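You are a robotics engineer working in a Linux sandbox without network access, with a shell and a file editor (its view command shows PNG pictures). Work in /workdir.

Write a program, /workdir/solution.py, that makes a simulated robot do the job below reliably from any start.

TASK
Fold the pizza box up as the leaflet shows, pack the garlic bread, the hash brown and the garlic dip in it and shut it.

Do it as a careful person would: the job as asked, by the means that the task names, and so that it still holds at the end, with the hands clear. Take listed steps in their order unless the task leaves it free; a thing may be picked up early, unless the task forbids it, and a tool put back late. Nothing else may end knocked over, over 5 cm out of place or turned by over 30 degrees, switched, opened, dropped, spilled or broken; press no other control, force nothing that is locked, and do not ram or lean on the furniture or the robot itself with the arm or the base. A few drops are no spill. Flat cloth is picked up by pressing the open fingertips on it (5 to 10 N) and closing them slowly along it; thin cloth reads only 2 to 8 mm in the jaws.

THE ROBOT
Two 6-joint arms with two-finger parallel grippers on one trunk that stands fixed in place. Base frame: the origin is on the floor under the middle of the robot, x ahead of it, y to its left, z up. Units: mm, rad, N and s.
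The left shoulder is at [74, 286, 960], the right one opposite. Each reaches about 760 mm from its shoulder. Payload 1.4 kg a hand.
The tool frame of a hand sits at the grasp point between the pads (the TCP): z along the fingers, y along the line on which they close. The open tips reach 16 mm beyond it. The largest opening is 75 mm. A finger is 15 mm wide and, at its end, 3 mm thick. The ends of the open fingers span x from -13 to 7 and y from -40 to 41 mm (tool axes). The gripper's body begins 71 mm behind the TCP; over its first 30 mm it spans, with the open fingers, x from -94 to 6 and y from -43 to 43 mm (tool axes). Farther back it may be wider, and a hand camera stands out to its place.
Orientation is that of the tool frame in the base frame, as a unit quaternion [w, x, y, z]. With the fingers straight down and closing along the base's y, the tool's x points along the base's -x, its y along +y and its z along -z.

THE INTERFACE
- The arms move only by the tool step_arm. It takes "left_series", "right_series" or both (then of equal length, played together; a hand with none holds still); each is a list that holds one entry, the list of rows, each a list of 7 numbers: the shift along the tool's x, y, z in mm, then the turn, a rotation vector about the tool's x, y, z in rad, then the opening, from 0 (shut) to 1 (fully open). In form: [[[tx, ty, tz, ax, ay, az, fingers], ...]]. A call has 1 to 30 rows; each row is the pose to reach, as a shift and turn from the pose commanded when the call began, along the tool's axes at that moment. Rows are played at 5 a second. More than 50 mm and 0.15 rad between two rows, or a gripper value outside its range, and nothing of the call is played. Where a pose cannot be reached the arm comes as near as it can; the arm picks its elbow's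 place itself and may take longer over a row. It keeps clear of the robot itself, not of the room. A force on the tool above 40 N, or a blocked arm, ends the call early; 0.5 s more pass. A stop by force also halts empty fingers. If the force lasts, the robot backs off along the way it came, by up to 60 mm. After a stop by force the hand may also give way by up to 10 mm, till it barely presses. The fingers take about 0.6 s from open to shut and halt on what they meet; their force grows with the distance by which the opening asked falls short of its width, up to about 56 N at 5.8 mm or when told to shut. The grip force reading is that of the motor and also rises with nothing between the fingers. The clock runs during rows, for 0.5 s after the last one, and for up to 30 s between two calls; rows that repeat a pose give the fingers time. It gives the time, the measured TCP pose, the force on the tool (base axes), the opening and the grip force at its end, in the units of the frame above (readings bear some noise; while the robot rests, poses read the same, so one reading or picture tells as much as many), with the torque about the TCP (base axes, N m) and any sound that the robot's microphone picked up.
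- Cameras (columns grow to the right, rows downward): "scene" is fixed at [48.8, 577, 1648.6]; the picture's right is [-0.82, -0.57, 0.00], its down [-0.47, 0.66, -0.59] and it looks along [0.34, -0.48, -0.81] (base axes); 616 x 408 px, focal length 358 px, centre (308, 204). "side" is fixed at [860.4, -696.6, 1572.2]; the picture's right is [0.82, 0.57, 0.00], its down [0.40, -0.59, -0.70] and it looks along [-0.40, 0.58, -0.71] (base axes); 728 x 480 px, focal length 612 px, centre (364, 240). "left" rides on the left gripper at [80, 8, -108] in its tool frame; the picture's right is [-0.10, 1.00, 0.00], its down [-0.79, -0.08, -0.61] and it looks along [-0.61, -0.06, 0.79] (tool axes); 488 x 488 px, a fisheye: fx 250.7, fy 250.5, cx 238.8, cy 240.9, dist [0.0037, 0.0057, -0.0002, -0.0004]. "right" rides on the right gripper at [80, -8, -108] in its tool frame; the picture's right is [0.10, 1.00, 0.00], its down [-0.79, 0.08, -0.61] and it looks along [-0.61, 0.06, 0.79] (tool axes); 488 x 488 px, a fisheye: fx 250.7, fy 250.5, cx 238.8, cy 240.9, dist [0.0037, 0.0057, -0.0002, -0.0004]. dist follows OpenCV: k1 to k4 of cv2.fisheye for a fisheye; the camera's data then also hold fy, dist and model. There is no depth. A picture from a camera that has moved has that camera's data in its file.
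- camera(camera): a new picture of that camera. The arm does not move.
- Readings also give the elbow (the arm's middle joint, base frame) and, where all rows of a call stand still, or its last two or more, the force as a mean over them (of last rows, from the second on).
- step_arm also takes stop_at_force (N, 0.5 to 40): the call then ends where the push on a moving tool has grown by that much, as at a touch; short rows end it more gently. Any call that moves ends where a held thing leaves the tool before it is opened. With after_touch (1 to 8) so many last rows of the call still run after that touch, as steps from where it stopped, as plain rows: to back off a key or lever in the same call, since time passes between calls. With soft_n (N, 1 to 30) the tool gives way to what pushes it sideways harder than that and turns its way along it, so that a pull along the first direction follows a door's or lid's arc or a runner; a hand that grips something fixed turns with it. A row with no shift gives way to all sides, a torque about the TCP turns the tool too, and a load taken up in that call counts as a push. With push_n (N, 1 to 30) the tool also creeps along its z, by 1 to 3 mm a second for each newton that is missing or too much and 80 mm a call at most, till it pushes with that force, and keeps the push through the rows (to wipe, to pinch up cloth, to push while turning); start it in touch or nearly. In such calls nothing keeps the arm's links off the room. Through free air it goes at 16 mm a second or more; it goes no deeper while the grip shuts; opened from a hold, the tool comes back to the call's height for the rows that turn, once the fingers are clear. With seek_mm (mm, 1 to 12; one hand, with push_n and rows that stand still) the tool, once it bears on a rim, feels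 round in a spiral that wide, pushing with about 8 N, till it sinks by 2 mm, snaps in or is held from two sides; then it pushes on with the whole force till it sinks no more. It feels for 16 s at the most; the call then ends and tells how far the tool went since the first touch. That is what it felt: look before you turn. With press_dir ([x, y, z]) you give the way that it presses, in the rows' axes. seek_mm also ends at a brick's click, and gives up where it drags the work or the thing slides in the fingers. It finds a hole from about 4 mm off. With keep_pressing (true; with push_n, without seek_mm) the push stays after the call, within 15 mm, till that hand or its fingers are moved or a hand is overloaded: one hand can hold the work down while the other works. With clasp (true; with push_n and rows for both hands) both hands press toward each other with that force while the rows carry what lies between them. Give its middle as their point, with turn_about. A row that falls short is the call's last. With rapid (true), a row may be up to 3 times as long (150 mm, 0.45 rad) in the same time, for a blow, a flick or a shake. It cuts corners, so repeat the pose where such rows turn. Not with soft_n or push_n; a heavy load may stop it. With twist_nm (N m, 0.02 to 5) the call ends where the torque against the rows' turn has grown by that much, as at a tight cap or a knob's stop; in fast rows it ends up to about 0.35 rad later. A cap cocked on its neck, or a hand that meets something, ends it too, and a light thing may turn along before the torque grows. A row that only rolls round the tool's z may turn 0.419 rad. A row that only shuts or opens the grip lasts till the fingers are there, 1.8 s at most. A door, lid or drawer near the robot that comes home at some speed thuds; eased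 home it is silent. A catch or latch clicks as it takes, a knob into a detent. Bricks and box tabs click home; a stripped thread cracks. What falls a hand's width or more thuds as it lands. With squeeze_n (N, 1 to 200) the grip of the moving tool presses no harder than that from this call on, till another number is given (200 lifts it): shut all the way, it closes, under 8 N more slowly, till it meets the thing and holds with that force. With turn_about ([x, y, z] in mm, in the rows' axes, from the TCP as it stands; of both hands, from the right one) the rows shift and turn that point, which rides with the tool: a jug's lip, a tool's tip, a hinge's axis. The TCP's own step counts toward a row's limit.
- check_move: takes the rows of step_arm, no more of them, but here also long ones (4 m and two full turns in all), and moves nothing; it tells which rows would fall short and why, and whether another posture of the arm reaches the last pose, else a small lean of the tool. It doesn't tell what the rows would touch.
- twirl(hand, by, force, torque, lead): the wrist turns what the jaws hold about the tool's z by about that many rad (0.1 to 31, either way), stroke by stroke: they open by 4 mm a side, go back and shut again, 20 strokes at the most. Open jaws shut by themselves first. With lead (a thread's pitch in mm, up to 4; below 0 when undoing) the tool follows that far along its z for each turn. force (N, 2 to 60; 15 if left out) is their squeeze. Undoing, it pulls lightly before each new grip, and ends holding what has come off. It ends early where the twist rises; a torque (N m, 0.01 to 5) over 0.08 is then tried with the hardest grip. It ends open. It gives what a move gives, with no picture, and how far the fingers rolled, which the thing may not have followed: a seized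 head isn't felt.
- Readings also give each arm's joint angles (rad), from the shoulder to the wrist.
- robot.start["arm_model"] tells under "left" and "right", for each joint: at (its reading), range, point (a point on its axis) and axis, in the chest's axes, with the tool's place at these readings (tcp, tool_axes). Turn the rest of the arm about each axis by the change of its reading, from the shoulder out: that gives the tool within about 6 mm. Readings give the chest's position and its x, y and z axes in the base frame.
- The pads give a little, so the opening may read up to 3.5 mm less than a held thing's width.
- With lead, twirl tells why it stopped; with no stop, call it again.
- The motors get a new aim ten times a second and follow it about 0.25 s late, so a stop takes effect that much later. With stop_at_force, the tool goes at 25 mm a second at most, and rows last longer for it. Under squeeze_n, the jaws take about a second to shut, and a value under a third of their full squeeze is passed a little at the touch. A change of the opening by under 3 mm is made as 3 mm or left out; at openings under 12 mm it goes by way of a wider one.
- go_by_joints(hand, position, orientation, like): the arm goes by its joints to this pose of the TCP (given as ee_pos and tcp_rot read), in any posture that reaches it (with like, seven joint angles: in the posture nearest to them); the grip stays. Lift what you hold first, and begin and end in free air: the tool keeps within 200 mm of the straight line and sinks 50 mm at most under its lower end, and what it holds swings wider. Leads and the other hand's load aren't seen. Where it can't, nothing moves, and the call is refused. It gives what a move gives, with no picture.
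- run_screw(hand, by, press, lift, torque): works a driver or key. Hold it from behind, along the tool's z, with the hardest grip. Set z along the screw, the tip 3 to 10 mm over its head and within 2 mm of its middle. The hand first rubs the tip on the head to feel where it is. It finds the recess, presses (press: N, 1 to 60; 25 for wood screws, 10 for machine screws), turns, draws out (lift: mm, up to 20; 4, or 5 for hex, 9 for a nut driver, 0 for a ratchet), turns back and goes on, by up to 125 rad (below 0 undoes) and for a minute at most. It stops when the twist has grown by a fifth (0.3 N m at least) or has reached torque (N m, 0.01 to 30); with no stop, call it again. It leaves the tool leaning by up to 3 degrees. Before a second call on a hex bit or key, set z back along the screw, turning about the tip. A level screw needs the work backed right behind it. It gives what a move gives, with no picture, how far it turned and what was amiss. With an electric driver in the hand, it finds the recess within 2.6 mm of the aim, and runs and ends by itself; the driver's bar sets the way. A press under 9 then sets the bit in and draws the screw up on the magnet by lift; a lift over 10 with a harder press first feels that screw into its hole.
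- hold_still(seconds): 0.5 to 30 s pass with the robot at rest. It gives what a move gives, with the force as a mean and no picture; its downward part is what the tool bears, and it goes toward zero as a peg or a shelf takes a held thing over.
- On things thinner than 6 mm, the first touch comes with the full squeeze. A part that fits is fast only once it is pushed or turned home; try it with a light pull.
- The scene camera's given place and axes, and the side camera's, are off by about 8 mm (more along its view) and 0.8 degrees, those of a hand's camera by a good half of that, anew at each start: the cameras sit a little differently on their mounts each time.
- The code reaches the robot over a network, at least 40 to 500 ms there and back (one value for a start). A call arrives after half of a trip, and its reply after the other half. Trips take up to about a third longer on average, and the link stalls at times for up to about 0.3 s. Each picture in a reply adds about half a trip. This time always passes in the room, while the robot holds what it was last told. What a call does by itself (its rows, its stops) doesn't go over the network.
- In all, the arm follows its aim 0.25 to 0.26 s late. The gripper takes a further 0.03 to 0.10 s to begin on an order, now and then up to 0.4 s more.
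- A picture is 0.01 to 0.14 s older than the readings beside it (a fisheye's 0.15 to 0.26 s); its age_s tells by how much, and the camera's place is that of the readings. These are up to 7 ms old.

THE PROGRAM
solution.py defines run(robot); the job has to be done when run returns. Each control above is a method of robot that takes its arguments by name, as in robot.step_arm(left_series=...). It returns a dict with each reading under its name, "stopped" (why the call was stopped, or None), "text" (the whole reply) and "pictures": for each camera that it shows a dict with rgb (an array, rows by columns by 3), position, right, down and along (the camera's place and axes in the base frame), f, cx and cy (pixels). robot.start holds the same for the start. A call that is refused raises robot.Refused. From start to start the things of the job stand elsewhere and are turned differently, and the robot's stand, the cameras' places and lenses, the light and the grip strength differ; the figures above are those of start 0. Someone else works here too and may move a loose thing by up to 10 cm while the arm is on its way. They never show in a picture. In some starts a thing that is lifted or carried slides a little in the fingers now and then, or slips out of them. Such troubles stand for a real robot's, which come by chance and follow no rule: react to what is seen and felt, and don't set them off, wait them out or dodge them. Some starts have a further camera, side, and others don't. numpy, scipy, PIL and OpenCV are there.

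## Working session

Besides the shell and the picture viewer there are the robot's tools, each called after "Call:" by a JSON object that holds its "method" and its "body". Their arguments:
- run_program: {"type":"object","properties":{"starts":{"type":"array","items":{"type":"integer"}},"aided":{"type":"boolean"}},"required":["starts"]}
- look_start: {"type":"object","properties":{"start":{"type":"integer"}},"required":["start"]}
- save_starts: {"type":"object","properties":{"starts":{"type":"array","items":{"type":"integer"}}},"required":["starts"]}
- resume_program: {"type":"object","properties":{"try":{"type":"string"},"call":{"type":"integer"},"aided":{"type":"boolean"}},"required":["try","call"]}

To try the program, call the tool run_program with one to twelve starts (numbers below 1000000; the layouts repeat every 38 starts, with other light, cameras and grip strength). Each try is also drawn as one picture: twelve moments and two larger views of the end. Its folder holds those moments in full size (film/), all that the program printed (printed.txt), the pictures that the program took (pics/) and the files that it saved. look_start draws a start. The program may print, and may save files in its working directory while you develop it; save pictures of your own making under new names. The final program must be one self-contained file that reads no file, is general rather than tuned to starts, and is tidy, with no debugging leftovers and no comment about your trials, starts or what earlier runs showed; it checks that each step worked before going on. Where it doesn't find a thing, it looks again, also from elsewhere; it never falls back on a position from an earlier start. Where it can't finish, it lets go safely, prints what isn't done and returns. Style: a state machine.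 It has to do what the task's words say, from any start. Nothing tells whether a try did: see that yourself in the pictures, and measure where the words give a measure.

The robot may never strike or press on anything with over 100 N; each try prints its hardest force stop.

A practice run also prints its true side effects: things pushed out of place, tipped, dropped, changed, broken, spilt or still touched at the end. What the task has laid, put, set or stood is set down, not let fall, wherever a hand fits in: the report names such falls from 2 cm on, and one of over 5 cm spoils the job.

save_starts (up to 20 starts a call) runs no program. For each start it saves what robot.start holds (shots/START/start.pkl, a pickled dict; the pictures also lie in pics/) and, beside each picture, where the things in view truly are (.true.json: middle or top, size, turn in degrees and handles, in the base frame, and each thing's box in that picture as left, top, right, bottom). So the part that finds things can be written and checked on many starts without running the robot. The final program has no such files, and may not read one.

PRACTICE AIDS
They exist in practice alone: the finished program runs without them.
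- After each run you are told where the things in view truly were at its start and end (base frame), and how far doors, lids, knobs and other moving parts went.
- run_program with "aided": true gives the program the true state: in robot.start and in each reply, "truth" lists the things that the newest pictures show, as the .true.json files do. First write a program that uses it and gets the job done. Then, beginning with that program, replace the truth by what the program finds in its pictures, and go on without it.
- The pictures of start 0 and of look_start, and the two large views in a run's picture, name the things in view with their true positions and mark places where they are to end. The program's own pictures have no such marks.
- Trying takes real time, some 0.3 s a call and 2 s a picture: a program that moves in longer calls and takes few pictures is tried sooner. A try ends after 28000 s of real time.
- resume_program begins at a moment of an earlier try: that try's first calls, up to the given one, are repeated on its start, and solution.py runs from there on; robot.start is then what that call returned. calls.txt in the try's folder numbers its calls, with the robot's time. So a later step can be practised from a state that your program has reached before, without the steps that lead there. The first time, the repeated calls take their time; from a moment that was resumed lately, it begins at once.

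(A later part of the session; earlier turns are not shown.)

Call:
{"method": "run_program", "body": {"starts": [425,428,431,436,437,443,445,449,380,412,341,406], "aided": true}}

```text
start 425: the program ran to its end; ended at 807 s after 326 calls; force stops 0; side effects: none; picture: runs/076_start425/film.png
truly, at the start (base frame, mm): pizza box middle [366.0, 184.0, 741.0], turned 24.0 degrees; garlic bread middle [514.0, -198.0, 760.0], turned -97.0 degrees; pizza box inside top [366.0, 185.0, 743.0], turned 24.0 degrees; hash brown middle [428.0, -171.0, 759.0], turned -107.0 degrees; garlic dip middle [342.0, -175.0, 764.0], turned -89.0 degrees; order board middle [431.0, -182.0, 745.0], turned -101.0 degrees; pizza box left front ear middle [306.0, 11.0, 741.0], turned to -0.0 degrees (shut 90.0, open 0.0); pizza box front wall middle [420.0, 65.0, 741.0], turned to -0.0 degrees (shut 90.0, open 0.0); pizza box left side middle [252.0, 132.0, 741.0], turned to 0.0 degrees (shut 90.0, open 0.0); pizza box wall top middle [431.0, 40.0, 741.0], turned to 0.0 degrees (shut 90.0, open 0.0); pizza box inner wall middle [442.0, 15.0, 741.0], turned to 0.0 degrees (shut 90.0, open 0.0); pizza box right front ear middle [535.0, 115.0, 741.0], turned to -0.0 degrees (shut 90.0, open 0.0); pizza box left back ear middle [198.0, 251.0, 741.0], turned to 0.0 degrees (shut 90.0, open 0.0); pizza box right side middle [481.0, 235.0, 741.0], turned to 0.0 degrees (shut 90.0, open 0.0); pizza box back wall middle [313.0, 303.0, 741.0], turned to -0.0 degrees (shut 90.0, open 0.0); pizza box right back ear middle [427.0, 354.0, 741.0], turned to 0.0 degrees (shut 90.0, open 0.0)
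truly, at the end (base frame, mm): pizza box middle [375.0, 149.0, 741.0], turned -15.0 degrees; garlic bread middle [420.0, 146.0, 753.0], turned 75.0 degrees; pizza box inside top [375.0, 150.0, 743.0], turned -15.0 degrees; hash brown middle [347.0, 198.0, 752.0], turned -101.0 degrees; garlic dip middle [325.0, 119.0, 757.0], turned 5.0 degrees; pizza box left back ear middle [330.0, 268.0, 766.0], turned to 89.4 degrees (shut 90.0, open 0.0); pizza box back wall middle [403.0, 253.0, 766.0], turned to 87.5 degrees (shut 90.0, open 0.0); order board middle [431.0, -182.0, 745.0], turned -101.0 degrees; pizza box left lid wing middle [283.0, 179.0, 767.0], turned to 91.7 degrees (shut 90.0, open 0.0); pizza box left side middle [277.0, 176.0, 766.0], turned to 89.5 degrees (shut 90.0, open 0.0); pizza box right back ear middle [474.0, 229.0, 766.0], turned to 89.4 degrees (shut 90.0, open 0.0); pizza box lid middle [377.0, 156.0, 786.0], turned to 94.4 degrees (shut 90.0, open 0.0)
truly, parts that move: pizza box left front ear turns from 90 (shut) to 0 (open) degrees: -0 at the start, -0 to 148.8 on the way, 89.6 at the end; pizza box front wall turns from 90 (shut) to 0 (open) degrees: -0 at the start, -1.7 to 90.6 on the way, 89.4 at the end; pizza box left side turns from 90 (shut) to 0 (open) degrees: 0 at the start, -0.1 to 133.8 on the way, 89.5 at the end; pizza box wall top turns from 90 (shut) to 0 (open) degrees: 0 at the start, 0 to 97.5 on the way, 91.1 at the end; pizza box inner wall turns from 90 (shut) to 0 (open) degrees: 0 at the start, 0 to 108.8 on the way, 88.1 at the end; pizza box right front ear turns from 90 (shut) to 0 (open) degrees: -0 at the start, -35.1 to 143.9 on the way, 89.6 at the end; pizza box left back ear turns from 90 (shut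) to 0 (open) degrees: 0 at the start, -0.7 to 138.2 on the way, 89.4 at the end; pizza box right side turns from 90 (shut) to 0 (open) degrees: 0 at the start, -0.1 to 149.5 on the way, 89.6 at the end
The box is folded, packed and shut.

start 428: the program ran to its end; ended at 800 s after 314 calls; force stops 0; side effects: none; picture: runs/076_start428/film.png
truly, at the start (base frame, mm): pizza box middle [418.0, 232.0, 741.0], turned 12.0 degrees; garlic bread middle [354.0, -188.0, 760.0], turned 69.0 degrees; pizza box inside top [418.0, 234.0, 743.0], turned 12.0 degrees; hash brown middle [431.0, -235.0, 759.0], turned 59.0 degrees; garlic dip middle [515.0, -253.0, 764.0], turned 77.0 degrees; pizza box left front ear middle [323.0, 77.0, 741.0], turned to -0.0 degrees (shut 90.0, open 0.0); pizza box left side middle [295.0, 206.0, 741.0], turned to 0.0 degrees (shut 90.0, open 0.0); pizza box front wall middle [445.0, 104.0, 741.0], turned to -0.0 degrees (shut 90.0, open 0.0); pizza box wall top middle [451.0, 77.0, 741.0], turned to 0.0 degrees (shut 90.0, open 0.0); pizza box inner wall middle [457.0, 51.0, 741.0], turned to 0.0 degrees (shut 90.0, open 0.0); pizza box left back ear middle [268.0, 334.0, 741.0], turned to 0.0 degrees (shut 90.0, open 0.0); pizza box right front ear middle [568.0, 129.0, 741.0], turned to 0.0 degrees (shut 90.0, open 0.0); pizza box back wall middle [391.0, 360.0, 741.0], turned to 0.0 degrees (shut 90.0, open 0.0); pizza box right side middle [541.0, 258.0, 741.0], turned to 0.0 degrees (shut 90.0, open 0.0); order board middle [431.0, -224.0, 745.0], turned 65.0 degrees; pizza box right back ear middle [514.0, 386.0, 741.0], turned to 0.0 degrees (shut 90.0, open 0.0)
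truly, at the end (base frame, mm): pizza box middle [365.0, 149.0, 741.0], turned -15.0 degrees; garlic bread middle [407.0, 137.0, 753.0], turned 75.0 degrees; pizza box inside top [365.0, 150.0, 743.0], turned -15.0 degrees; hash brown middle [336.0, 206.0, 752.0], turned 76.0 degrees; garlic dip middle [315.0, 123.0, 757.0], turned 172.0 degrees; pizza box left back ear middle [319.0, 268.0, 766.0], turned to 89.4 degrees (shut 90.0, open 0.0); order board middle [431.0, -224.0, 745.0], turned 65.0 degrees; pizza box back wall middle [392.0, 253.0, 766.0], turned to 87.5 degrees (shut 90.0, open 0.0); pizza box left lid wing middle [273.0, 177.0, 767.0], turned to 92.1 degrees (shut 90.0, open 0.0); pizza box left side middle [266.0, 175.0, 766.0], turned to 89.5 degrees (shut 90.0, open 0.0); pizza box right back ear middle [463.0, 230.0, 766.0], turned to 89.4 degrees (shut 90.0, open 0.0); pizza box lid middle [367.0, 156.0, 786.0], turned to 94.4 degrees (shut 90.0, open 0.0)
truly, parts that move: pizza box left front ear turns from 90 (shut) to 0 (open) degrees: -0 at the start, -0 to 148.7 on the way, 89.6 at the end; pizza box left side turns from 90 (shut) to 0 (open) degrees: 0 at the start, -0.1 to 133.3 on the way, 89.5 at the end; pizza box front wall turns from 90 (shut) to 0 (open) degrees: -0 at the start, -2 to 90.6 on the way, 89.4 at the end; pizza box wall top turns from 90 (shut) to 0 (open) degrees: 0 at the start, 0 to 97.4 on the way, 91.4 at the end; pizza box inner wall turns from 90 (shut) to 0 (open) degrees: 0 at the start, 0 to 110.1 on the way, 87.8 at the end; pizza box left back ear turns from 90 (shut) to 0 (open) degrees: 0 at the start, -0.3 to 137.7 on the way, 89.4 at the end; pizza box right front ear turns from 90 (shut) to 0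 (open) degrees: 0 at the start, -37.2 to 149 on the way, 89.6 at the end; pizza box back wall turns from 90 (shut) to 0 (open) degrees: 0 at the start, -0.5 to 89.2 on the way, 87.5 at the end
pack the hash brown: the hash brown has moved
The box is folded, packed and shut.

start 431: the program ran to its end; ended at 843 s after 314 calls; force stops 0; side effects: none; picture: runs/076_start431/film.png
truly, at the start (base frame, mm): pizza box middle [487.0, 83.0, 741.0], turned -1.0 degrees; garlic bread middle [406.0, -301.0, 760.0], turned 93.0 degrees; pizza box inside top [487.0, 85.0, 743.0], turned -1.0 degrees; hash brown middle [496.0, -313.0, 759.0], turned 83.0 degrees; garlic dip middle [579.0, -295.0, 764.0], turned 101.0 degrees; pizza box left side middle [361.0, 85.0, 741.0], turned to 0.0 degrees (shut 90.0, open 0.0); pizza box left front ear middle [359.0, -47.0, 741.0], turned to -0.0 degrees (shut 90.0, open 0.0); pizza box left back ear middle [363.0, 216.0, 741.0], turned to 0.0 degrees (shut 90.0, open 0.0); pizza box front wall middle [484.0, -48.0, 741.0], turned to -0.0 degrees (shut 90.0, open 0.0); pizza box back wall middle [489.0, 214.0, 741.0], turned to -0.0 degrees (shut 90.0, open 0.0); pizza box wall top middle [484.0, -75.0, 741.0], turned to 0.0 degrees (shut 90.0, open 0.0); pizza box inner wall middle [483.0, -102.0, 741.0], turned to 0.0 degrees (shut 90.0, open 0.0); pizza box left lid wing middle [375.0, 345.0, 741.0], turned to 0.0 degrees (shut 90.0, open 0.0); pizza box right side middle [612.0, 81.0, 741.0], turned to 0.0 degrees (shut 90.0, open 0.0); pizza box lid middle [491.0, 339.0, 741.0], turned to 0.0 degrees (shut 90.0, open 0.0); pizza box right front ear middle [610.0, -51.0, 741.0], turned to -0.0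 degrees (shut 90.0, open 0.0)
truly, at the end (base frame, mm): pizza box middle [374.0, 147.0, 741.0], turned -15.0 degrees; garlic bread middle [418.0, 144.0, 753.0], turned -106.0 degrees; pizza box inside top [375.0, 148.0, 743.0], turned -15.0 degrees; hash brown middle [344.0, 200.0, 752.0], turned 74.0 degrees; garlic dip middle [322.0, 119.0, 757.0], turned -164.0 degrees; pizza box left back ear middle [329.0, 266.0, 766.0], turned to 89.4 degrees (shut 90.0, open 0.0); order board middle [491.0, -303.0, 745.0], turned 89.0 degrees; pizza box back wall middle [402.0, 251.0, 766.0], turned to 87.5 degrees (shut 90.0, open 0.0); pizza box left lid wing middle [282.0, 176.0, 767.0], turned to 91.8 degrees (shut 90.0, open 0.0); pizza box left side middle [276.0, 173.0, 766.0], turned to 89.5 degrees (shut 90.0, open 0.0); pizza box right back ear middle [473.0, 227.0, 766.0], turned to 89.4 degrees (shut 90.0, open 0.0); pizza box lid middle [376.0, 153.0, 786.0], turned to 94.3 degrees (shut 90.0, open 0.0)
truly, parts that move: pizza box left side turns from 90 (shut) to 0 (open) degrees: 0 at the start, -0.2 to 133.2 on the way, 89.5 at the end; pizza box left front ear turns from 90 (shut) to 0 (open) degrees: -0 at the start, -0 to 149.5 on the way, 89.6 at the end; pizza box left back ear turns from 90 (shut) to 0 (open) degrees: 0 at the start, -0.1 to 138.8 on the way, 89.4 at the end; pizza box front wall turns from 90 (shut) to 0 (open) degrees: -0 at the start, -1.6 to 90.5 on the way, 89.4 at the end; pizza box back wall turns from 90 (shut) to 0 (open) degrees: -0 at the start, -0.7 to 89.4 on the way, 87.5 at the end; pizza box wall top turns from 90 (shut) to 0 (open) degrees: 0 at the start, 0 to 97.9 on the way, 91.8 at the end; pizza box inner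 wall turns from 90 (shut) to 0 (open) degrees: 0 at the start, 0 to 111.9 on the way, 87.3 at the end; pizza box left lid wing turns from 90 (shut) to 0 (open) degrees: 0 at the start, 0 to 154.4 on the way, 91.8 at the end
The box is folded, packed and shut.

start 436: the program ran to its end; ended at 928 s after 357 calls; force stops 0; side effects: none; picture: runs/076_start436/film.png
truly, at the start (base frame, mm): pizza box middle [489.0, 211.0, 741.0], turned 11.0 degrees; garlic bread middle [421.0, -179.0, 760.0], turned 96.0 degrees; pizza box inside top [489.0, 212.0, 743.0], turned 11.0 degrees; hash brown middle [511.0, -186.0, 759.0], turned 86.0 degrees; garlic dip middle [593.0, -163.0, 764.0], turned 104.0 degrees; pizza box left side middle [366.0, 187.0, 741.0], turned to 0.0 degrees (shut 90.0, open 0.0); pizza box left front ear middle [390.0, 57.0, 741.0], turned to -0.0 degrees (shut 90.0, open 0.0); pizza box left back ear middle [342.0, 316.0, 741.0], turned to 0.0 degrees (shut 90.0, open 0.0); pizza box front wall middle [513.0, 82.0, 741.0], turned to -0.0 degrees (shut 90.0, open 0.0); pizza box wall top middle [518.0, 55.0, 741.0], turned to -0.0 degrees (shut 90.0, open 0.0); pizza box inner wall middle [523.0, 29.0, 741.0], turned to 0.0 degrees (shut 90.0, open 0.0); pizza box back wall middle [465.0, 339.0, 741.0], turned to 0.0 degrees (shut 90.0, open 0.0); pizza box right side middle [613.0, 234.0, 741.0], turned to 0.0 degrees (shut 90.0, open 0.0); pizza box right front ear middle [637.0, 104.0, 741.0], turned to -0.0 degrees (shut 90.0, open 0.0); pizza box left lid wing middle [327.0, 444.0, 741.0], turned to 0.0 degrees (shut 90.0, open 0.0); pizza box right back ear middle [588.0, 362.0, 741.0], turned to 0.0 degrees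 (shut 90.0, open 0.0)
truly, at the end (base frame, mm): pizza box middle [359.0, 119.0, 741.0], turned -15.0 degrees; garlic bread middle [403.0, 114.0, 753.0], turned -106.0 degrees; pizza box inside top [360.0, 121.0, 743.0], turned -15.0 degrees; hash brown middle [328.0, 170.0, 752.0], turned 75.0 degrees; garlic dip middle [308.0, 95.0, 757.0], turned -161.0 degrees; pizza box left back ear middle [314.0, 238.0, 766.0], turned to 89.4 degrees (shut 90.0, open 0.0); pizza box back wall middle [387.0, 223.0, 766.0], turned to 87.5 degrees (shut 90.0, open 0.0); pizza box left lid wing middle [267.0, 148.0, 767.0], turned to 91.5 degrees (shut 90.0, open 0.0); pizza box left side middle [261.0, 145.0, 766.0], turned to 89.5 degrees (shut 90.0, open 0.0); order board middle [506.0, -176.0, 745.0], turned 92.0 degrees; pizza box right back ear middle [458.0, 200.0, 766.0], turned to 89.4 degrees (shut 90.0, open 0.0); pizza box lid middle [361.0, 126.0, 786.0], turned to 94.4 degrees (shut 90.0, open 0.0)
truly, parts that move: pizza box left side turns from 90 (shut) to 0 (open) degrees: 0 at the start, -0.1 to 133.2 on the way, 89.5 at the end; pizza box left front ear turns from 90 (shut) to 0 (open) degrees: -0 at the start, -0 to 147.7 on the way, 89.6 at the end; pizza box left back ear turns from 90 (shut) to 0 (open) degrees: 0 at the start, -0.6 to 138.1 on the way, 89.4 at the end; pizza box front wall turns from 90 (shut) to 0 (open) degrees: -0 at the start, -2.2 to 90.6 on the way, 89.4 at the end; pizza box wall top turns from 90 (shut) to 0 (open) degrees: -0 at the start, -0 to 99.1 on the way, 90.7 at the end; pizza box inner wall turns from 90 (shut) to 0 (open) degrees: 0 at the start, 0 to 110 on the way, 88.4 at the end; pizza box back wall turns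 from 90 (shut) to 0 (open) degrees: 0 at the start, -0.5 to 89.3 on the way, 87.5 at the end; pizza box right side turns from 90 (shut) to 0 (open) degrees: 0 at the start, 0 to 149.7 on the way, 89.6 at the end
The box is folded, packed and shut.

start 437: the program ran to its end; ended at 976 s after 375 calls; force stops 1, the hardest at 46 N; side effects: none; picture: runs/076_start437/film.png
truly, at the start (base frame, mm): pizza box middle [425.0, 228.0, 741.0], turned -4.0 degrees; garlic bread middle [444.0, -143.0, 760.0], turned 80.0 degrees; pizza box inside top [425.0, 229.0, 743.0], turned -4.0 degrees; hash brown middle [529.0, -175.0, 759.0], turned 70.0 degrees; garlic dip middle [614.0, -175.0, 764.0], turned 88.0 degrees; pizza box left side middle [299.0, 237.0, 741.0], turned to 0.0 degrees (shut 90.0, open 0.0); pizza box left front ear middle [290.0, 105.0, 742.0], turned to 0.0 degrees (shut 90.0, open 0.0); pizza box front wall middle [415.0, 97.0, 741.0], turned to 0.0 degrees (shut 90.0, open 0.0); pizza box wall top middle [413.0, 70.0, 741.0], turned to 0.0 degrees (shut 90.0, open 0.0); pizza box inner wall middle [411.0, 43.0, 741.0], turned to 0.0 degrees (shut 90.0, open 0.0); pizza box left back ear middle [309.0, 367.0, 742.0], turned to 0.0 degrees (shut 90.0, open 0.0); pizza box back wall middle [434.0, 358.0, 741.0], turned to 0.0 degrees (shut 90.0, open 0.0); pizza box right side middle [550.0, 218.0, 742.0], turned to 0.0 degrees (shut 90.0, open 0.0); pizza box right front ear middle [540.0, 86.0, 742.0], turned to -0.0 degrees (shut 90.0, open 0.0); pizza box left lid wing middle [328.0, 495.0, 741.0], turned to 0.0 degrees (shut 90.0, open 0.0); pizza box right back ear middle [559.0, 348.0, 742.0], turned to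 0.0 degrees (shut 90.0, open 0.0)
truly, at the end (base frame, mm): pizza box middle [381.0, 195.0, 741.0], turned -17.0 degrees; garlic bread middle [421.0, 180.0, 753.0], turned 73.0 degrees; pizza box inside top [382.0, 196.0, 743.0], turned -17.0 degrees; hash brown middle [352.0, 242.0, 752.0], turned 74.0 degrees; garlic dip middle [328.0, 162.0, 757.0], turned -178.0 degrees; pizza box left lid wing middle [349.0, 422.0, 848.0], turned to 91.9 degrees (shut 90.0, open 0.0); pizza box lid flap middle [461.0, 460.0, 924.0], turned to 78.5 degrees (shut 90.0, open 0.0); pizza box lid middle [445.0, 406.0, 833.0], turned to 27.2 degrees (shut 90.0, open 0.0); pizza box left back ear middle [340.0, 320.0, 766.0], turned to 80.1 degrees (shut 90.0, open 0.0); pizza box right lid wing middle [534.0, 367.0, 848.0], turned to 91.1 degrees (shut 90.0, open 0.0); pizza box back wall middle [419.0, 319.0, 750.0], turned to 20.3 degrees (shut 90.0, open 0.0); pizza box left side middle [284.0, 224.0, 766.0], turned to 89.1 degrees (shut 90.0, open 0.0); pizza box right back ear middle [485.0, 276.0, 766.0], turned to 80.1 degrees (shut 90.0, open 0.0); pizza box left front ear middle [282.0, 117.0, 766.0], turned to 89.6 degrees (shut 90.0, open 0.0); order board middle [526.0, -164.0, 745.0], turned 76.0 degrees; pizza box wall top middle [351.0, 96.0, 790.0], turned to 88.0 degrees (shut 90.0, open 0.0)
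truly, parts that move: pizza box left side turns from 90 (shut) to 0 (open) degrees: 0 at the start, -0.1 to 133.8 on the way, 89.1 at the end; pizza box left front ear turns from 90 (shut) to 0 (open) degrees: 0 at the start, 0 to 148.9 on the way, 89.6 at the end; pizza box front wall turns from 90 (shut) to 0 (open) degrees: 0 at the start, -1 to 90.6 on the way, 89.4 at the end; pizza box wall top turns from 90 (shut) to 0 (open) degrees: 0 at the start, 0 to 97.4 on the way, 88 at the end; pizza box inner wall turns from 90 (shut) to 0 (open) degrees: 0 at the start, 0 to 108.1 on the way, 91.1 at the end; pizza box left back ear turns from 90 (shut) to 0 (open) degrees: 0 at the start, 0 to 137.6 on the way, 80.1 at the end; pizza box back wall turns from 90 (shut) to 0 (open) degrees: 0 at the start, -0.6 to 85.9 on the way, 20.3 at the end; pizza box right side turns from 90 (shut) to 0 (open) degrees: 0 at the start, -0.2 to 149.5 on the way, 89.1 at the end
shut the lid: the left arm stopped: stopped in row 15 (left hand): the force on the tool passed its limit at 46 N (the readings are from after the stop); the commanded pose is now the measured one
shut the lid: the right hand does not hold the rim (opening 0 mm)
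shut the lid: the right hand does not hold the rim (opening 0 mm)
shut the lid: the right hand does not hold the rim (opening 0 mm)
shut the lid: the right hand does not hold the rim (opening 0 mm)
Giving up: cannot shut the lid.  Not done: shut the lid.

start 443: the program ran to its end; ended at 833 s after 311 calls; force stops 0; side effects: none; picture: runs/076_start443/film.png
truly, at the start (base frame, mm): pizza box middle [431.0, 259.0, 741.0], turned 29.0 degrees; garlic bread middle [504.0, -70.0, 760.0], turned 15.0 degrees; pizza box inside top [430.0, 260.0, 743.0], turned 29.0 degrees; hash brown middle [512.0, -160.0, 759.0], turned 5.0 degrees; garlic dip middle [548.0, -237.0, 764.0], turned 23.0 degrees; pizza box left side middle [322.0, 197.0, 741.0], turned to 0.0 degrees (shut 90.0, open 0.0); pizza box left front ear middle [387.0, 82.0, 741.0], turned to 0.0 degrees (shut 90.0, open 0.0); pizza box left back ear middle [258.0, 310.0, 741.0], turned to 0.0 degrees (shut 90.0, open 0.0); pizza box front wall middle [495.0, 145.0, 741.0], turned to -0.0 degrees (shut 90.0, open 0.0); pizza box wall top middle [509.0, 121.0, 741.0], turned to 0.0 degrees (shut 90.0, open 0.0); pizza box inner wall middle [522.0, 98.0, 741.0], turned to 0.0 degrees (shut 90.0, open 0.0); pizza box back wall middle [367.0, 373.0, 741.0], turned to -0.0 degrees (shut 90.0, open 0.0); pizza box right side middle [540.0, 321.0, 741.0], turned to 0.0 degrees (shut 90.0, open 0.0); pizza box right front ear middle [605.0, 205.0, 741.0], turned to -0.0 degrees (shut 90.0, open 0.0); pizza box left lid wing middle [202.0, 428.0, 741.0], turned to 0.0 degrees (shut 90.0, open 0.0); pizza box right back ear middle [476.0, 434.0, 741.0], turned to 0.0 degrees (shut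 90.0, open 0.0)
truly, at the end (base frame, mm): pizza box middle [367.0, 148.0, 741.0], turned -15.0 degrees; garlic bread middle [409.0, 135.0, 753.0], turned 74.0 degrees; pizza box inside top [367.0, 150.0, 743.0], turned -15.0 degrees; hash brown middle [336.0, 198.0, 752.0], turned 75.0 degrees; garlic dip middle [315.0, 118.0, 757.0], turned 118.0 degrees; pizza box left back ear middle [322.0, 268.0, 766.0], turned to 89.4 degrees (shut 90.0, open 0.0); pizza box back wall middle [395.0, 252.0, 766.0], turned to 87.5 degrees (shut 90.0, open 0.0); pizza box left lid wing middle [275.0, 178.0, 767.0], turned to 91.7 degrees (shut 90.0, open 0.0); pizza box left side middle [268.0, 175.0, 766.0], turned to 89.5 degrees (shut 90.0, open 0.0); pizza box right back ear middle [466.0, 228.0, 766.0], turned to 89.4 degrees (shut 90.0, open 0.0); pizza box lid middle [368.0, 155.0, 786.0], turned to 94.4 degrees (shut 90.0, open 0.0); order board middle [521.0, -153.0, 745.0], turned 11.0 degrees
truly, parts that move: pizza box left side turns from 90 (shut) to 0 (open) degrees: 0 at the start, 0 to 133.3 on the way, 89.5 at the end; pizza box left front ear turns from 90 (shut) to 0 (open) degrees: 0 at the start, 0 to 148.8 on the way, 89.6 at the end; pizza box left back ear turns from 90 (shut) to 0 (open) degrees: 0 at the start, -0.5 to 139.3 on the way, 89.4 at the end; pizza box front wall turns from 90 (shut) to 0 (open) degrees: -0 at the start, -2.3 to 90.6 on the way, 89.4 at the end; pizza box wall top turns from 90 (shut) to 0 (open) degrees: 0 at the start, 0 to 97.4 on the way, 91.5 at the end; pizza box inner wall turns from 90 (shut) to 0 (open) degrees: 0 at the start, 0 to 110.2 on the way, 87.7 at the end; pizza box back wall turns from 90 (shut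) to 0 (open) degrees: -0 at the start, -0.6 to 89.8 on the way, 87.5 at the end; pizza box right side turns from 90 (shut) to 0 (open) degrees: 0 at the start, -0.2 to 149.9 on the way, 89.6 at the end
The box is folded, packed and shut.

start 445: the program ran to its end; ended at 849 s after 322 calls; force stops 0; side effects: none; picture: runs/076_start445/film.png
truly, at the start (base frame, mm): pizza box middle [491.0, 102.0, 741.0], turned 24.0 degrees; garlic bread middle [591.0, -237.0, 760.0], turned -64.0 degrees; pizza box inside top [490.0, 103.0, 743.0], turned 24.0 degrees; hash brown middle [504.0, -262.0, 759.0], turned -74.0 degrees; garlic dip middle [435.0, -311.0, 764.0], turned -56.0 degrees; pizza box left side middle [376.0, 51.0, 741.0], turned to 0.0 degrees (shut 90.0, open 0.0); order board middle [513.0, -269.0, 745.0], turned -68.0 degrees; pizza box left back ear middle [324.0, 170.0, 741.0], turned to 0.0 degrees (shut 90.0, open 0.0); pizza box left front ear middle [429.0, -70.0, 741.0], turned to -0.0 degrees (shut 90.0, open 0.0); pizza box back wall middle [439.0, 221.0, 741.0], turned to -0.0 degrees (shut 90.0, open 0.0); pizza box left lid wing middle [281.0, 293.0, 741.0], turned to 0.0 degrees (shut 90.0, open 0.0); pizza box inner wall middle [565.0, -68.0, 741.0], turned to 0.0 degrees (shut 90.0, open 0.0); pizza box wall top middle [554.0, -43.0, 741.0], turned to 0.0 degrees (shut 90.0, open 0.0); pizza box front wall middle [543.0, -18.0, 741.0], turned to -0.0 degrees (shut 90.0, open 0.0); pizza box lid middle [388.0, 336.0, 741.0], turned to 0.0 degrees (shut 90.0, open 0.0); pizza box right side middle [606.0, 152.0, 741.0], turned to 0.0 degrees (shut 90.0, open 0.0)
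truly, at the end (base frame, mm): pizza box middle [373.0, 145.0, 741.0], turned -16.0 degrees; garlic bread middle [413.0, 133.0, 753.0], turned 59.0 degrees; pizza box inside top [373.0, 146.0, 743.0], turned -16.0 degrees; hash brown middle [344.0, 194.0, 752.0], turned 73.0 degrees; garlic dip middle [322.0, 113.0, 757.0], turned 34.0 degrees; pizza box left back ear middle [329.0, 265.0, 766.0], turned to 89.4 degrees (shut 90.0, open 0.0); pizza box back wall middle [402.0, 248.0, 766.0], turned to 87.5 degrees (shut 90.0, open 0.0); order board middle [513.0, -269.0, 745.0], turned -68.0 degrees; pizza box left lid wing middle [281.0, 175.0, 767.0], turned to 91.5 degrees (shut 90.0, open 0.0); pizza box left side middle [275.0, 172.0, 766.0], turned to 89.5 degrees (shut 90.0, open 0.0); pizza box right back ear middle [473.0, 224.0, 766.0], turned to 89.4 degrees (shut 90.0, open 0.0); pizza box lid middle [375.0, 152.0, 786.0], turned to 94.4 degrees (shut 90.0, open 0.0)
truly, parts that move: pizza box left side turns from 90 (shut) to 0 (open) degrees: 0 at the start, 0 to 132 on the way, 89.5 at the end; pizza box left back ear turns from 90 (shut) to 0 (open) degrees: 0 at the start, -0.7 to 137.6 on the way, 89.4 at the end; pizza box left front ear turns from 90 (shut) to 0 (open) degrees: -0 at the start, -0 to 149.7 on the way, 89.6 at the end; pizza box back wall turns from 90 (shut) to 0 (open) degrees: -0 at the start, -0.5 to 89.7 on the way, 87.5 at the end; pizza box left lid wing turns from 90 (shut) to 0 (open) degrees: 0 at the start, 0 to 153.6 on the way, 91.5 at the end; pizza box inner wall turns from 90 (shut) to 0 (open) degrees: 0 at the start, 0 to 110.1 on the way, 86.7 at the end; pizza box wall top turns from 90 (shut) to 0 (open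) degrees: 0 at the start, 0 to 97.7 on the way, 92.5 at the end; pizza box front wall turns from 90 (shut) to 0 (open) degrees: -0 at the start, -2.8 to 90.6 on the way, 89.4 at the end
The box is folded, packed and shut.

start 449: the program ran to its end; ended at 806 s after 331 calls; force stops 0; side effects: none; picture: runs/076_start449/film.png
truly, at the start (base frame, mm): pizza box middle [441.0, 148.0, 741.0], turned -34.0 degrees; garlic bread middle [511.0, -385.0, 760.0], turned 175.0 degrees; pizza box inside top [442.0, 149.0, 743.0], turned -34.0 degrees; hash brown middle [535.0, -298.0, 759.0], turned 165.0 degrees; garlic dip middle [528.0, -213.0, 764.0], turned -177.0 degrees; pizza box front wall middle [368.0, 39.0, 741.0], turned to -0.0 degrees (shut 90.0, open 0.0); pizza box wall top middle [352.0, 17.0, 741.0], turned to 0.0 degrees (shut 90.0, open 0.0); pizza box left front ear middle [263.0, 108.0, 741.0], turned to -0.0 degrees (shut 90.0, open 0.0); pizza box inner wall middle [337.0, -6.0, 741.0], turned to 0.0 degrees (shut 90.0, open 0.0); pizza box left side middle [337.0, 218.0, 741.0], turned to 0.0 degrees (shut 90.0, open 0.0); pizza box right front ear middle [471.0, -32.0, 741.0], turned to -0.0 degrees (shut 90.0, open 0.0); pizza box right side middle [545.0, 77.0, 741.0], turned to 0.0 degrees (shut 90.0, open 0.0); pizza box back wall middle [514.0, 256.0, 741.0], turned to -0.0 degrees (shut 90.0, open 0.0); pizza box left back ear middle [410.0, 326.0, 741.0], turned to 0.0 degrees (shut 90.0, open 0.0); pizza box right back ear middle [618.0, 185.0, 741.0], turned to 0.0 degrees (shut 90.0, open 0.0); order board middle [524.0, -301.0, 745.0], turned 171.0 degrees
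truly, at the end (base frame, mm): pizza box middle [359.0, 155.0, 741.0], turned -16.0 degrees; garlic bread middle [402.0, 142.0, 753.0], turned -106.0 degrees; pizza box inside top [360.0, 157.0, 743.0], turned -16.0 degrees; hash brown middle [325.0, 192.0, 752.0], turned -107.0 degrees; garlic dip middle [309.0, 131.0, 757.0], turned -84.0 degrees; pizza box left back ear middle [316.0, 276.0, 766.0], turned to 89.4 degrees (shut 90.0, open 0.0); pizza box back wall middle [389.0, 259.0, 766.0], turned to 87.5 degrees (shut 90.0, open 0.0); pizza box left lid wing middle [268.0, 186.0, 767.0], turned to 92.3 degrees (shut 90.0, open 0.0); pizza box left side middle [261.0, 184.0, 766.0], turned to 89.5 degrees (shut 90.0, open 0.0); order board middle [528.0, -303.0, 745.0], turned 170.0 degrees; pizza box lid middle [361.0, 162.0, 786.0], turned to 94.4 degrees (shut 90.0, open 0.0); pizza box right back ear middle [460.0, 234.0, 766.0], turned to 89.4 degrees (shut 90.0, open 0.0)
truly, parts that move: pizza box front wall turns from 90 (shut) to 0 (open) degrees: -0 at the start, -2.4 to 90.6 on the way, 89.4 at the end; pizza box wall top turns from 90 (shut) to 0 (open) degrees: 0 at the start, 0 to 97.6 on the way, 91.6 at the end; pizza box left front ear turns from 90 (shut) to 0 (open) degrees: -0 at the start, -0 to 149.6 on the way, 89.6 at the end; pizza box inner wall turns from 90 (shut) to 0 (open) degrees: 0 at the start, 0 to 110.5 on the way, 87.5 at the end; pizza box left side turns from 90 (shut) to 0 (open) degrees: 0 at the start, 0 to 132.8 on the way, 89.5 at the end; pizza box right front ear turns from 90 (shut) to 0 (open) degrees: -0 at the start, -36.8 to 143.4 on the way, 89.6 at the end; pizza box right side turns from 90 (shut) to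 0 (open) degrees: 0 at the start, -0.2 to 149.9 on the way, 89.6 at the end; pizza box back wall turns from 90 (shut) to 0 (open) degrees: -0 at the start, -0.6 to 89.7 on the way, 87.5 at the end
pack the hash brown: the right arm stopped: stopped in row 16 (right hand): the held thing left the tool; the commanded pose is now the measured one
The box is folded, packed and shut.

start 380: the program ran to its end; ended at 800 s after 320 calls; force stops 0; side effects: none; picture: runs/076_start380/film.png
truly, at the start (base frame, mm): pizza box middle [433.0, 95.0, 741.0], turned 11.0 degrees; garlic bread middle [609.0, -292.0, 760.0], turned -103.0 degrees; pizza box inside top [432.0, 97.0, 743.0], turned 11.0 degrees; hash brown middle [526.0, -255.0, 759.0], turned -113.0 degrees; garlic dip middle [441.0, -250.0, 764.0], turned -95.0 degrees; pizza box left side middle [309.0, 70.0, 741.0], turned to 0.0 degrees (shut 90.0, open 0.0); pizza box left back ear middle [284.0, 198.0, 741.0], turned to 0.0 degrees (shut 90.0, open 0.0); pizza box left front ear middle [336.0, -59.0, 741.0], turned to -0.0 degrees (shut 90.0, open 0.0); pizza box back wall middle [407.0, 223.0, 741.0], turned to -0.0 degrees (shut 90.0, open 0.0); pizza box front wall middle [458.0, -33.0, 741.0], turned to -0.0 degrees (shut 90.0, open 0.0); pizza box wall top middle [464.0, -60.0, 741.0], turned to 0.0 degrees (shut 90.0, open 0.0); pizza box inner wall middle [469.0, -86.0, 741.0], turned to 0.0 degrees (shut 90.0, open 0.0); pizza box right side middle [556.0, 120.0, 741.0], turned to 0.0 degrees (shut 90.0, open 0.0); pizza box left lid wing middle [268.0, 327.0, 741.0], turned to 0.0 degrees (shut 90.0, open 0.0); pizza box right back ear middle [530.0, 248.0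, 741.0], turned to 0.0 degrees (shut 90.0, open 0.0); pizza box lid middle [382.0, 347.0, 741.0], turned to 0.0 degrees (shut 90.0, open 0.0)
truly, at the end (base frame, mm): pizza box middle [361.0, 148.0, 741.0], turned -16.0 degrees; garlic bread middle [399.0, 139.0, 753.0], turned -105.0 degrees; pizza box inside top [361.0, 150.0, 743.0], turned -16.0 degrees; hash brown middle [331.0, 198.0, 752.0], turned -105.0 degrees; garlic dip middle [309.0, 124.0, 757.0], turned -22.0 degrees; pizza box left back ear middle [317.0, 268.0, 766.0], turned to 89.4 degrees (shut 90.0, open 0.0); pizza box back wall middle [390.0, 252.0, 766.0], turned to 87.5 degrees (shut 90.0, open 0.0); pizza box left lid wing middle [269.0, 178.0, 767.0], turned to 92.2 degrees (shut 90.0, open 0.0); pizza box left side middle [263.0, 175.0, 766.0], turned to 89.5 degrees (shut 90.0, open 0.0); order board middle [528.0, -266.0, 745.0], turned -107.0 degrees; pizza box right back ear middle [461.0, 228.0, 766.0], turned to 89.4 degrees (shut 90.0, open 0.0); pizza box lid middle [363.0, 155.0, 786.0], turned to 94.3 degrees (shut 90.0, open 0.0)
truly, parts that move: pizza box left side turns from 90 (shut) to 0 (open) degrees: 0 at the start, -0.1 to 133.8 on the way, 89.5 at the end; pizza box left back ear turns from 90 (shut) to 0 (open) degrees: 0 at the start, -0.1 to 138.2 on the way, 89.4 at the end; pizza box left front ear turns from 90 (shut) to 0 (open) degrees: -0 at the start, -0 to 148.7 on the way, 89.6 at the end; pizza box back wall turns from 90 (shut) to 0 (open) degrees: -0 at the start, -0.8 to 89 on the way, 87.5 at the end; pizza box front wall turns from 90 (shut) to 0 (open) degrees: -0 at the start, -1.3 to 90.6 on the way, 89.4 at the end; pizza box wall top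 turns from 90 (shut) to 0 (open) degrees: 0 at the start, 0 to 97.8 on the way, 91.7 at the end; pizza box inner wall turns from 90 (shut) to 0 (open) degrees: 0 at the start, 0 to 110.2 on the way, 87.5 at the end; pizza box right side turns from 90 (shut) to 0 (open) degrees: 0 at the start, -0.1 to 149.8 on the way, 89.5 at the end
The box is folded, packed and shut.

start 412: the program ran to its end; ended at 868 s after 340 calls; force stops 0; side effects: none; picture: runs/076_start412/film.png
truly, at the start (base frame, mm): pizza box middle [401.0, 233.0, 741.0], turned 22.0 degrees; garlic bread middle [512.0, -63.0, 760.0], turned 17.0 degrees; pizza box inside top [401.0, 234.0, 743.0], turned 22.0 degrees; hash brown middle [523.0, -153.0, 759.0], turned 7.0 degrees; garlic dip middle [561.0, -229.0, 764.0], turned 25.0 degrees; pizza box left side middle [285.0, 185.0, 741.0], turned to 0.0 degrees (shut 90.0, open 0.0); pizza box left front ear middle [335.0, 63.0, 741.0], turned to -0.0 degrees (shut 90.0, open 0.0); pizza box left back ear middle [236.0, 306.0, 741.0], turned to 0.0 degrees (shut 90.0, open 0.0); pizza box front wall middle [451.0, 112.0, 741.0], turned to -0.0 degrees (shut 90.0, open 0.0); pizza box wall top middle [461.0, 86.0, 741.0], turned to 0.0 degrees (shut 90.0, open 0.0); pizza box back wall middle [352.0, 354.0, 741.0], turned to 0.0 degrees (shut 90.0, open 0.0); pizza box inner wall middle [471.0, 61.0, 741.0], turned to 0.0 degrees (shut 90.0, open 0.0); pizza box right side middle [518.0, 280.0, 741.0], turned to 0.0 degrees (shut 90.0, open 0.0); pizza box right front ear middle [567.0, 158.0, 741.0], turned to 0.0 degrees (shut 90.0, open 0.0); pizza box left lid wing middle [196.0, 429.0, 741.0], turned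 to 0.0 degrees (shut 90.0, open 0.0); pizza box right back ear middle [468.0, 401.0, 741.0], turned to 0.0 degrees (shut 90.0, open 0.0)
truly, at the end (base frame, mm): pizza box middle [366.0, 146.0, 741.0], turned -17.0 degrees; garlic bread middle [409.0, 136.0, 753.0], turned 72.0 degrees; pizza box inside top [366.0, 147.0, 743.0], turned -17.0 degrees; hash brown middle [342.0, 204.0, 752.0], turned 99.0 degrees; garlic dip middle [315.0, 120.0, 757.0], turned 101.0 degrees; pizza box left back ear middle [324.0, 266.0, 766.0], turned to 89.4 degrees (shut 90.0, open 0.0); pizza box back wall middle [397.0, 249.0, 766.0], turned to 87.5 degrees (shut 90.0, open 0.0); pizza box left lid wing middle [275.0, 178.0, 767.0], turned to 91.3 degrees (shut 90.0, open 0.0); pizza box left side middle [269.0, 175.0, 766.0], turned to 89.5 degrees (shut 90.0, open 0.0); pizza box lid middle [368.0, 152.0, 786.0], turned to 94.4 degrees (shut 90.0, open 0.0); pizza box right back ear middle [467.0, 223.0, 766.0], turned to 89.4 degrees (shut 90.0, open 0.0); order board middle [547.0, -185.0, 745.0], turned 16.0 degrees
truly, parts that move: pizza box left side turns from 90 (shut) to 0 (open) degrees: 0 at the start, 0 to 133.1 on the way, 89.5 at the end; pizza box left front ear turns from 90 (shut) to 0 (open) degrees: -0 at the start, -0 to 149.5 on the way, 89.6 at the end; pizza box left back ear turns from 90 (shut) to 0 (open) degrees: 0 at the start, -0.3 to 138.4 on the way, 89.4 at the end; pizza box front wall turns from 90 (shut) to 0 (open) degrees: -0 at the start, -2 to 90.6 on the way, 89.4 at the end; pizza box wall top turns from 90 (shut) to 0 (open) degrees: 0 at the start, 0 to 97.7 on the way, 90.3 at the end; pizza box back wall turns from 90 (shut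) to 0 (open) degrees: 0 at the start, -0.3 to 89.3 on the way, 87.5 at the end; pizza box inner wall turns from 90 (shut) to 0 (open) degrees: 0 at the start, 0 to 109.9 on the way, 88.8 at the end; pizza box right side turns from 90 (shut) to 0 (open) degrees: 0 at the start, -0.2 to 147.6 on the way, 89.6 at the end
pack the hash brown: the hash brown has moved
pack the garlic dip: the garlic dip has moved
The box is folded, packed and shut.

start 341: the program ran to its end; ended at 803 s after 319 calls; force stops 0; side effects: none; picture: runs/076_start341/film.png
truly, at the start (base frame, mm): pizza box middle [453.0, 68.0, 741.0], turned 20.0 degrees; garlic bread middle [641.0, -404.0, 760.0], turned -138.0 degrees; pizza box inside top [453.0, 70.0, 743.0], turned 20.0 degrees; hash brown middle [594.0, -327.0, 759.0], turned -148.0 degrees; garlic dip middle [527.0, -274.0, 764.0], turned -130.0 degrees; pizza box left side middle [335.0, 25.0, 741.0], turned to 0.0 degrees (shut 90.0, open 0.0); pizza box left back ear middle [291.0, 148.0, 741.0], turned to 0.0 degrees (shut 90.0, open 0.0); pizza box back wall middle [409.0, 191.0, 741.0], turned to 0.0 degrees (shut 90.0, open 0.0); pizza box left front ear middle [380.0, -99.0, 741.0], turned to -0.0 degrees (shut 90.0, open 0.0); pizza box left lid wing middle [256.0, 273.0, 741.0], turned to 0.0 degrees (shut 90.0, open 0.0); pizza box front wall middle [498.0, -55.0, 741.0], turned to -0.0 degrees (shut 90.0, open 0.0); order board middle [589.0, -337.0, 745.0], turned -142.0 degrees; pizza box wall top middle [507.0, -81.0, 741.0], turned to 0.0 degrees (shut 90.0, open 0.0); pizza box lid middle [367.0, 309.0, 741.0], turned to 0.0 degrees (shut 90.0, open 0.0); pizza box right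 side middle [572.0, 110.0, 741.0], turned to 0.0 degrees (shut 90.0, open 0.0); pizza box right back ear middle [527.0, 233.0, 741.0], turned to 0.0 degrees (shut 90.0, open 0.0)
truly, at the end (base frame, mm): pizza box middle [370.0, 142.0, 741.0], turned -15.0 degrees; garlic bread middle [412.0, 127.0, 753.0], turned -106.0 degrees; pizza box inside top [370.0, 143.0, 743.0], turned -15.0 degrees; hash brown middle [340.0, 193.0, 752.0], turned -105.0 degrees; garlic dip middle [318.0, 113.0, 757.0], turned -35.0 degrees; pizza box left back ear middle [324.0, 261.0, 766.0], turned to 89.4 degrees (shut 90.0, open 0.0); pizza box back wall middle [397.0, 246.0, 766.0], turned to 87.5 degrees (shut 90.0, open 0.0); pizza box left lid wing middle [278.0, 170.0, 767.0], turned to 91.8 degrees (shut 90.0, open 0.0); pizza box left side middle [271.0, 168.0, 766.0], turned to 89.5 degrees (shut 90.0, open 0.0); pizza box right back ear middle [468.0, 222.0, 766.0], turned to 89.4 degrees (shut 90.0, open 0.0); pizza box lid middle [371.0, 148.0, 786.0], turned to 94.4 degrees (shut 90.0, open 0.0); order board middle [589.0, -337.0, 745.0], turned -142.0 degrees
truly, parts that move: pizza box left side turns from 90 (shut) to 0 (open) degrees: 0 at the start, -0.1 to 133.4 on the way, 89.5 at the end; pizza box left back ear turns from 90 (shut) to 0 (open) degrees: 0 at the start, -0.4 to 138.4 on the way, 89.4 at the end; pizza box back wall turns from 90 (shut) to 0 (open) degrees: 0 at the start, -0.8 to 89.8 on the way, 87.5 at the end; pizza box left front ear turns from 90 (shut) to 0 (open) degrees: -0 at the start, -0 to 148.7 on the way, 89.6 at the end; pizza box left lid wing turns from 90 (shut) to 0 (open) degrees: 0 at the start, 0 to 154.3 on the way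, 91.8 at the end; pizza box front wall turns from 90 (shut) to 0 (open) degrees: -0 at the start, -1.9 to 90.6 on the way, 89.4 at the end; pizza box wall top turns from 90 (shut) to 0 (open) degrees: 0 at the start, 0 to 97.2 on the way, 92 at the end; pizza box lid turns from 90 (shut) to 0 (open) degrees: 0 at the start, -0.1 to 94.4 on the way, 94.4 at the end
The box is folded, packed and shut.

start 406: the program ran to its end; ended at 978 s after 359 calls; force stops 0; side effects: none; picture: runs/076_start406/film.png
truly, at the start (base frame, mm): pizza box middle [482.0, 139.0, 741.0], turned -24.0 degrees; garlic bread middle [511.0, -353.0, 760.0], turned -172.0 degrees; pizza box inside top [482.0, 140.0, 743.0], turned -24.0 degrees; hash brown middle [515.0, -262.0, 759.0], turned 178.0 degrees; garlic dip middle [490.0, -181.0, 764.0], turned -164.0 degrees; pizza box left front ear middle [313.0, 68.0, 741.0], turned to 0.0 degrees (shut 90.0, open 0.0); pizza box left side middle [367.0, 189.0, 741.0], turned to 0.0 degrees (shut 90.0, open 0.0); pizza box wall top middle [418.0, -6.0, 741.0], turned to 0.0 degrees (shut 90.0, open 0.0); pizza box front wall middle [429.0, 19.0, 741.0], turned to -0.0 degrees (shut 90.0, open 0.0); pizza box inner wall middle [407.0, -31.0, 741.0], turned to 0.0 degrees (shut 90.0, open 0.0); pizza box left back ear middle [420.0, 308.0, 741.0], turned to 0.0 degrees (shut 90.0, open 0.0); pizza box right front ear middle [543.0, -33.0, 741.0], turned to -0.0 degrees (shut 90.0, open 0.0); order board middle [506.0, -268.0, 745.0], turned -176.0 degrees; pizza box back wall middle [535.0, 258.0, 741.0], turned to -0.0 degrees (shut 90.0, open 0.0); pizza box right side middle [597.0, 88.0, 741.0],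 turned to 0.0 degrees (shut 90.0, open 0.0)
truly, at the end (base frame, mm): pizza box middle [363.0, 117.0, 741.0], turned -14.0 degrees; garlic bread middle [405.0, 105.0, 753.0], turned -104.0 degrees; pizza box inside top [363.0, 119.0, 743.0], turned -14.0 degrees; hash brown middle [333.0, 169.0, 752.0], turned -105.0 degrees; garlic dip middle [313.0, 87.0, 757.0], turned -89.0 degrees; pizza box left back ear middle [315.0, 236.0, 766.0], turned to 89.4 degrees (shut 90.0, open 0.0); pizza box back wall middle [389.0, 221.0, 766.0], turned to 87.5 degrees (shut 90.0, open 0.0); order board middle [506.0, -268.0, 745.0], turned -176.0 degrees; pizza box left lid wing middle [270.0, 145.0, 767.0], turned to 91.7 degrees (shut 90.0, open 0.0); pizza box left side middle [264.0, 142.0, 766.0], turned to 89.5 degrees (shut 90.0, open 0.0); pizza box right back ear middle [460.0, 199.0, 766.0], turned to 89.4 degrees (shut 90.0, open 0.0); pizza box lid middle [364.0, 124.0, 786.0], turned to 94.4 degrees (shut 90.0, open 0.0)
truly, parts that move: pizza box left front ear turns from 90 (shut) to 0 (open) degrees: 0 at the start, 0 to 149.9 on the way, 89.6 at the end; pizza box left side turns from 90 (shut) to 0 (open) degrees: 0 at the start, -0.1 to 128.2 on the way, 89.5 at the end; pizza box wall top turns from 90 (shut) to 0 (open) degrees: 0 at the start, 0 to 97.6 on the way, 90.3 at the end; pizza box front wall turns from 90 (shut) to 0 (open) degrees: -0 at the start, -2.9 to 90.5 on the way, 89.4 at the end; pizza box inner wall turns from 90 (shut) to 0 (open) degrees: 0 at the start, 0 to 110.4 on the way, 88.9 at the end; pizza box left back ear turns from 90 (shut) to 0 (open) degrees: 0 at the start, -0.1 to 138.1 on the way, 89.4 at the end; pizza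 box right front ear turns from 90 (shut) to 0 (open) degrees: -0 at the start, -32.8 to 147.3 on the way, 89.6 at the end; pizza box back wall turns from 90 (shut) to 0 (open) degrees: -0 at the start, -0.4 to 89.4 on the way, 87.5 at the end
fold the near side: the left arm stopped: stopped in row 7 (left hand): the held thing left the tool; the commanded pose is now the measured one
The box is folded, packed and shut.
```

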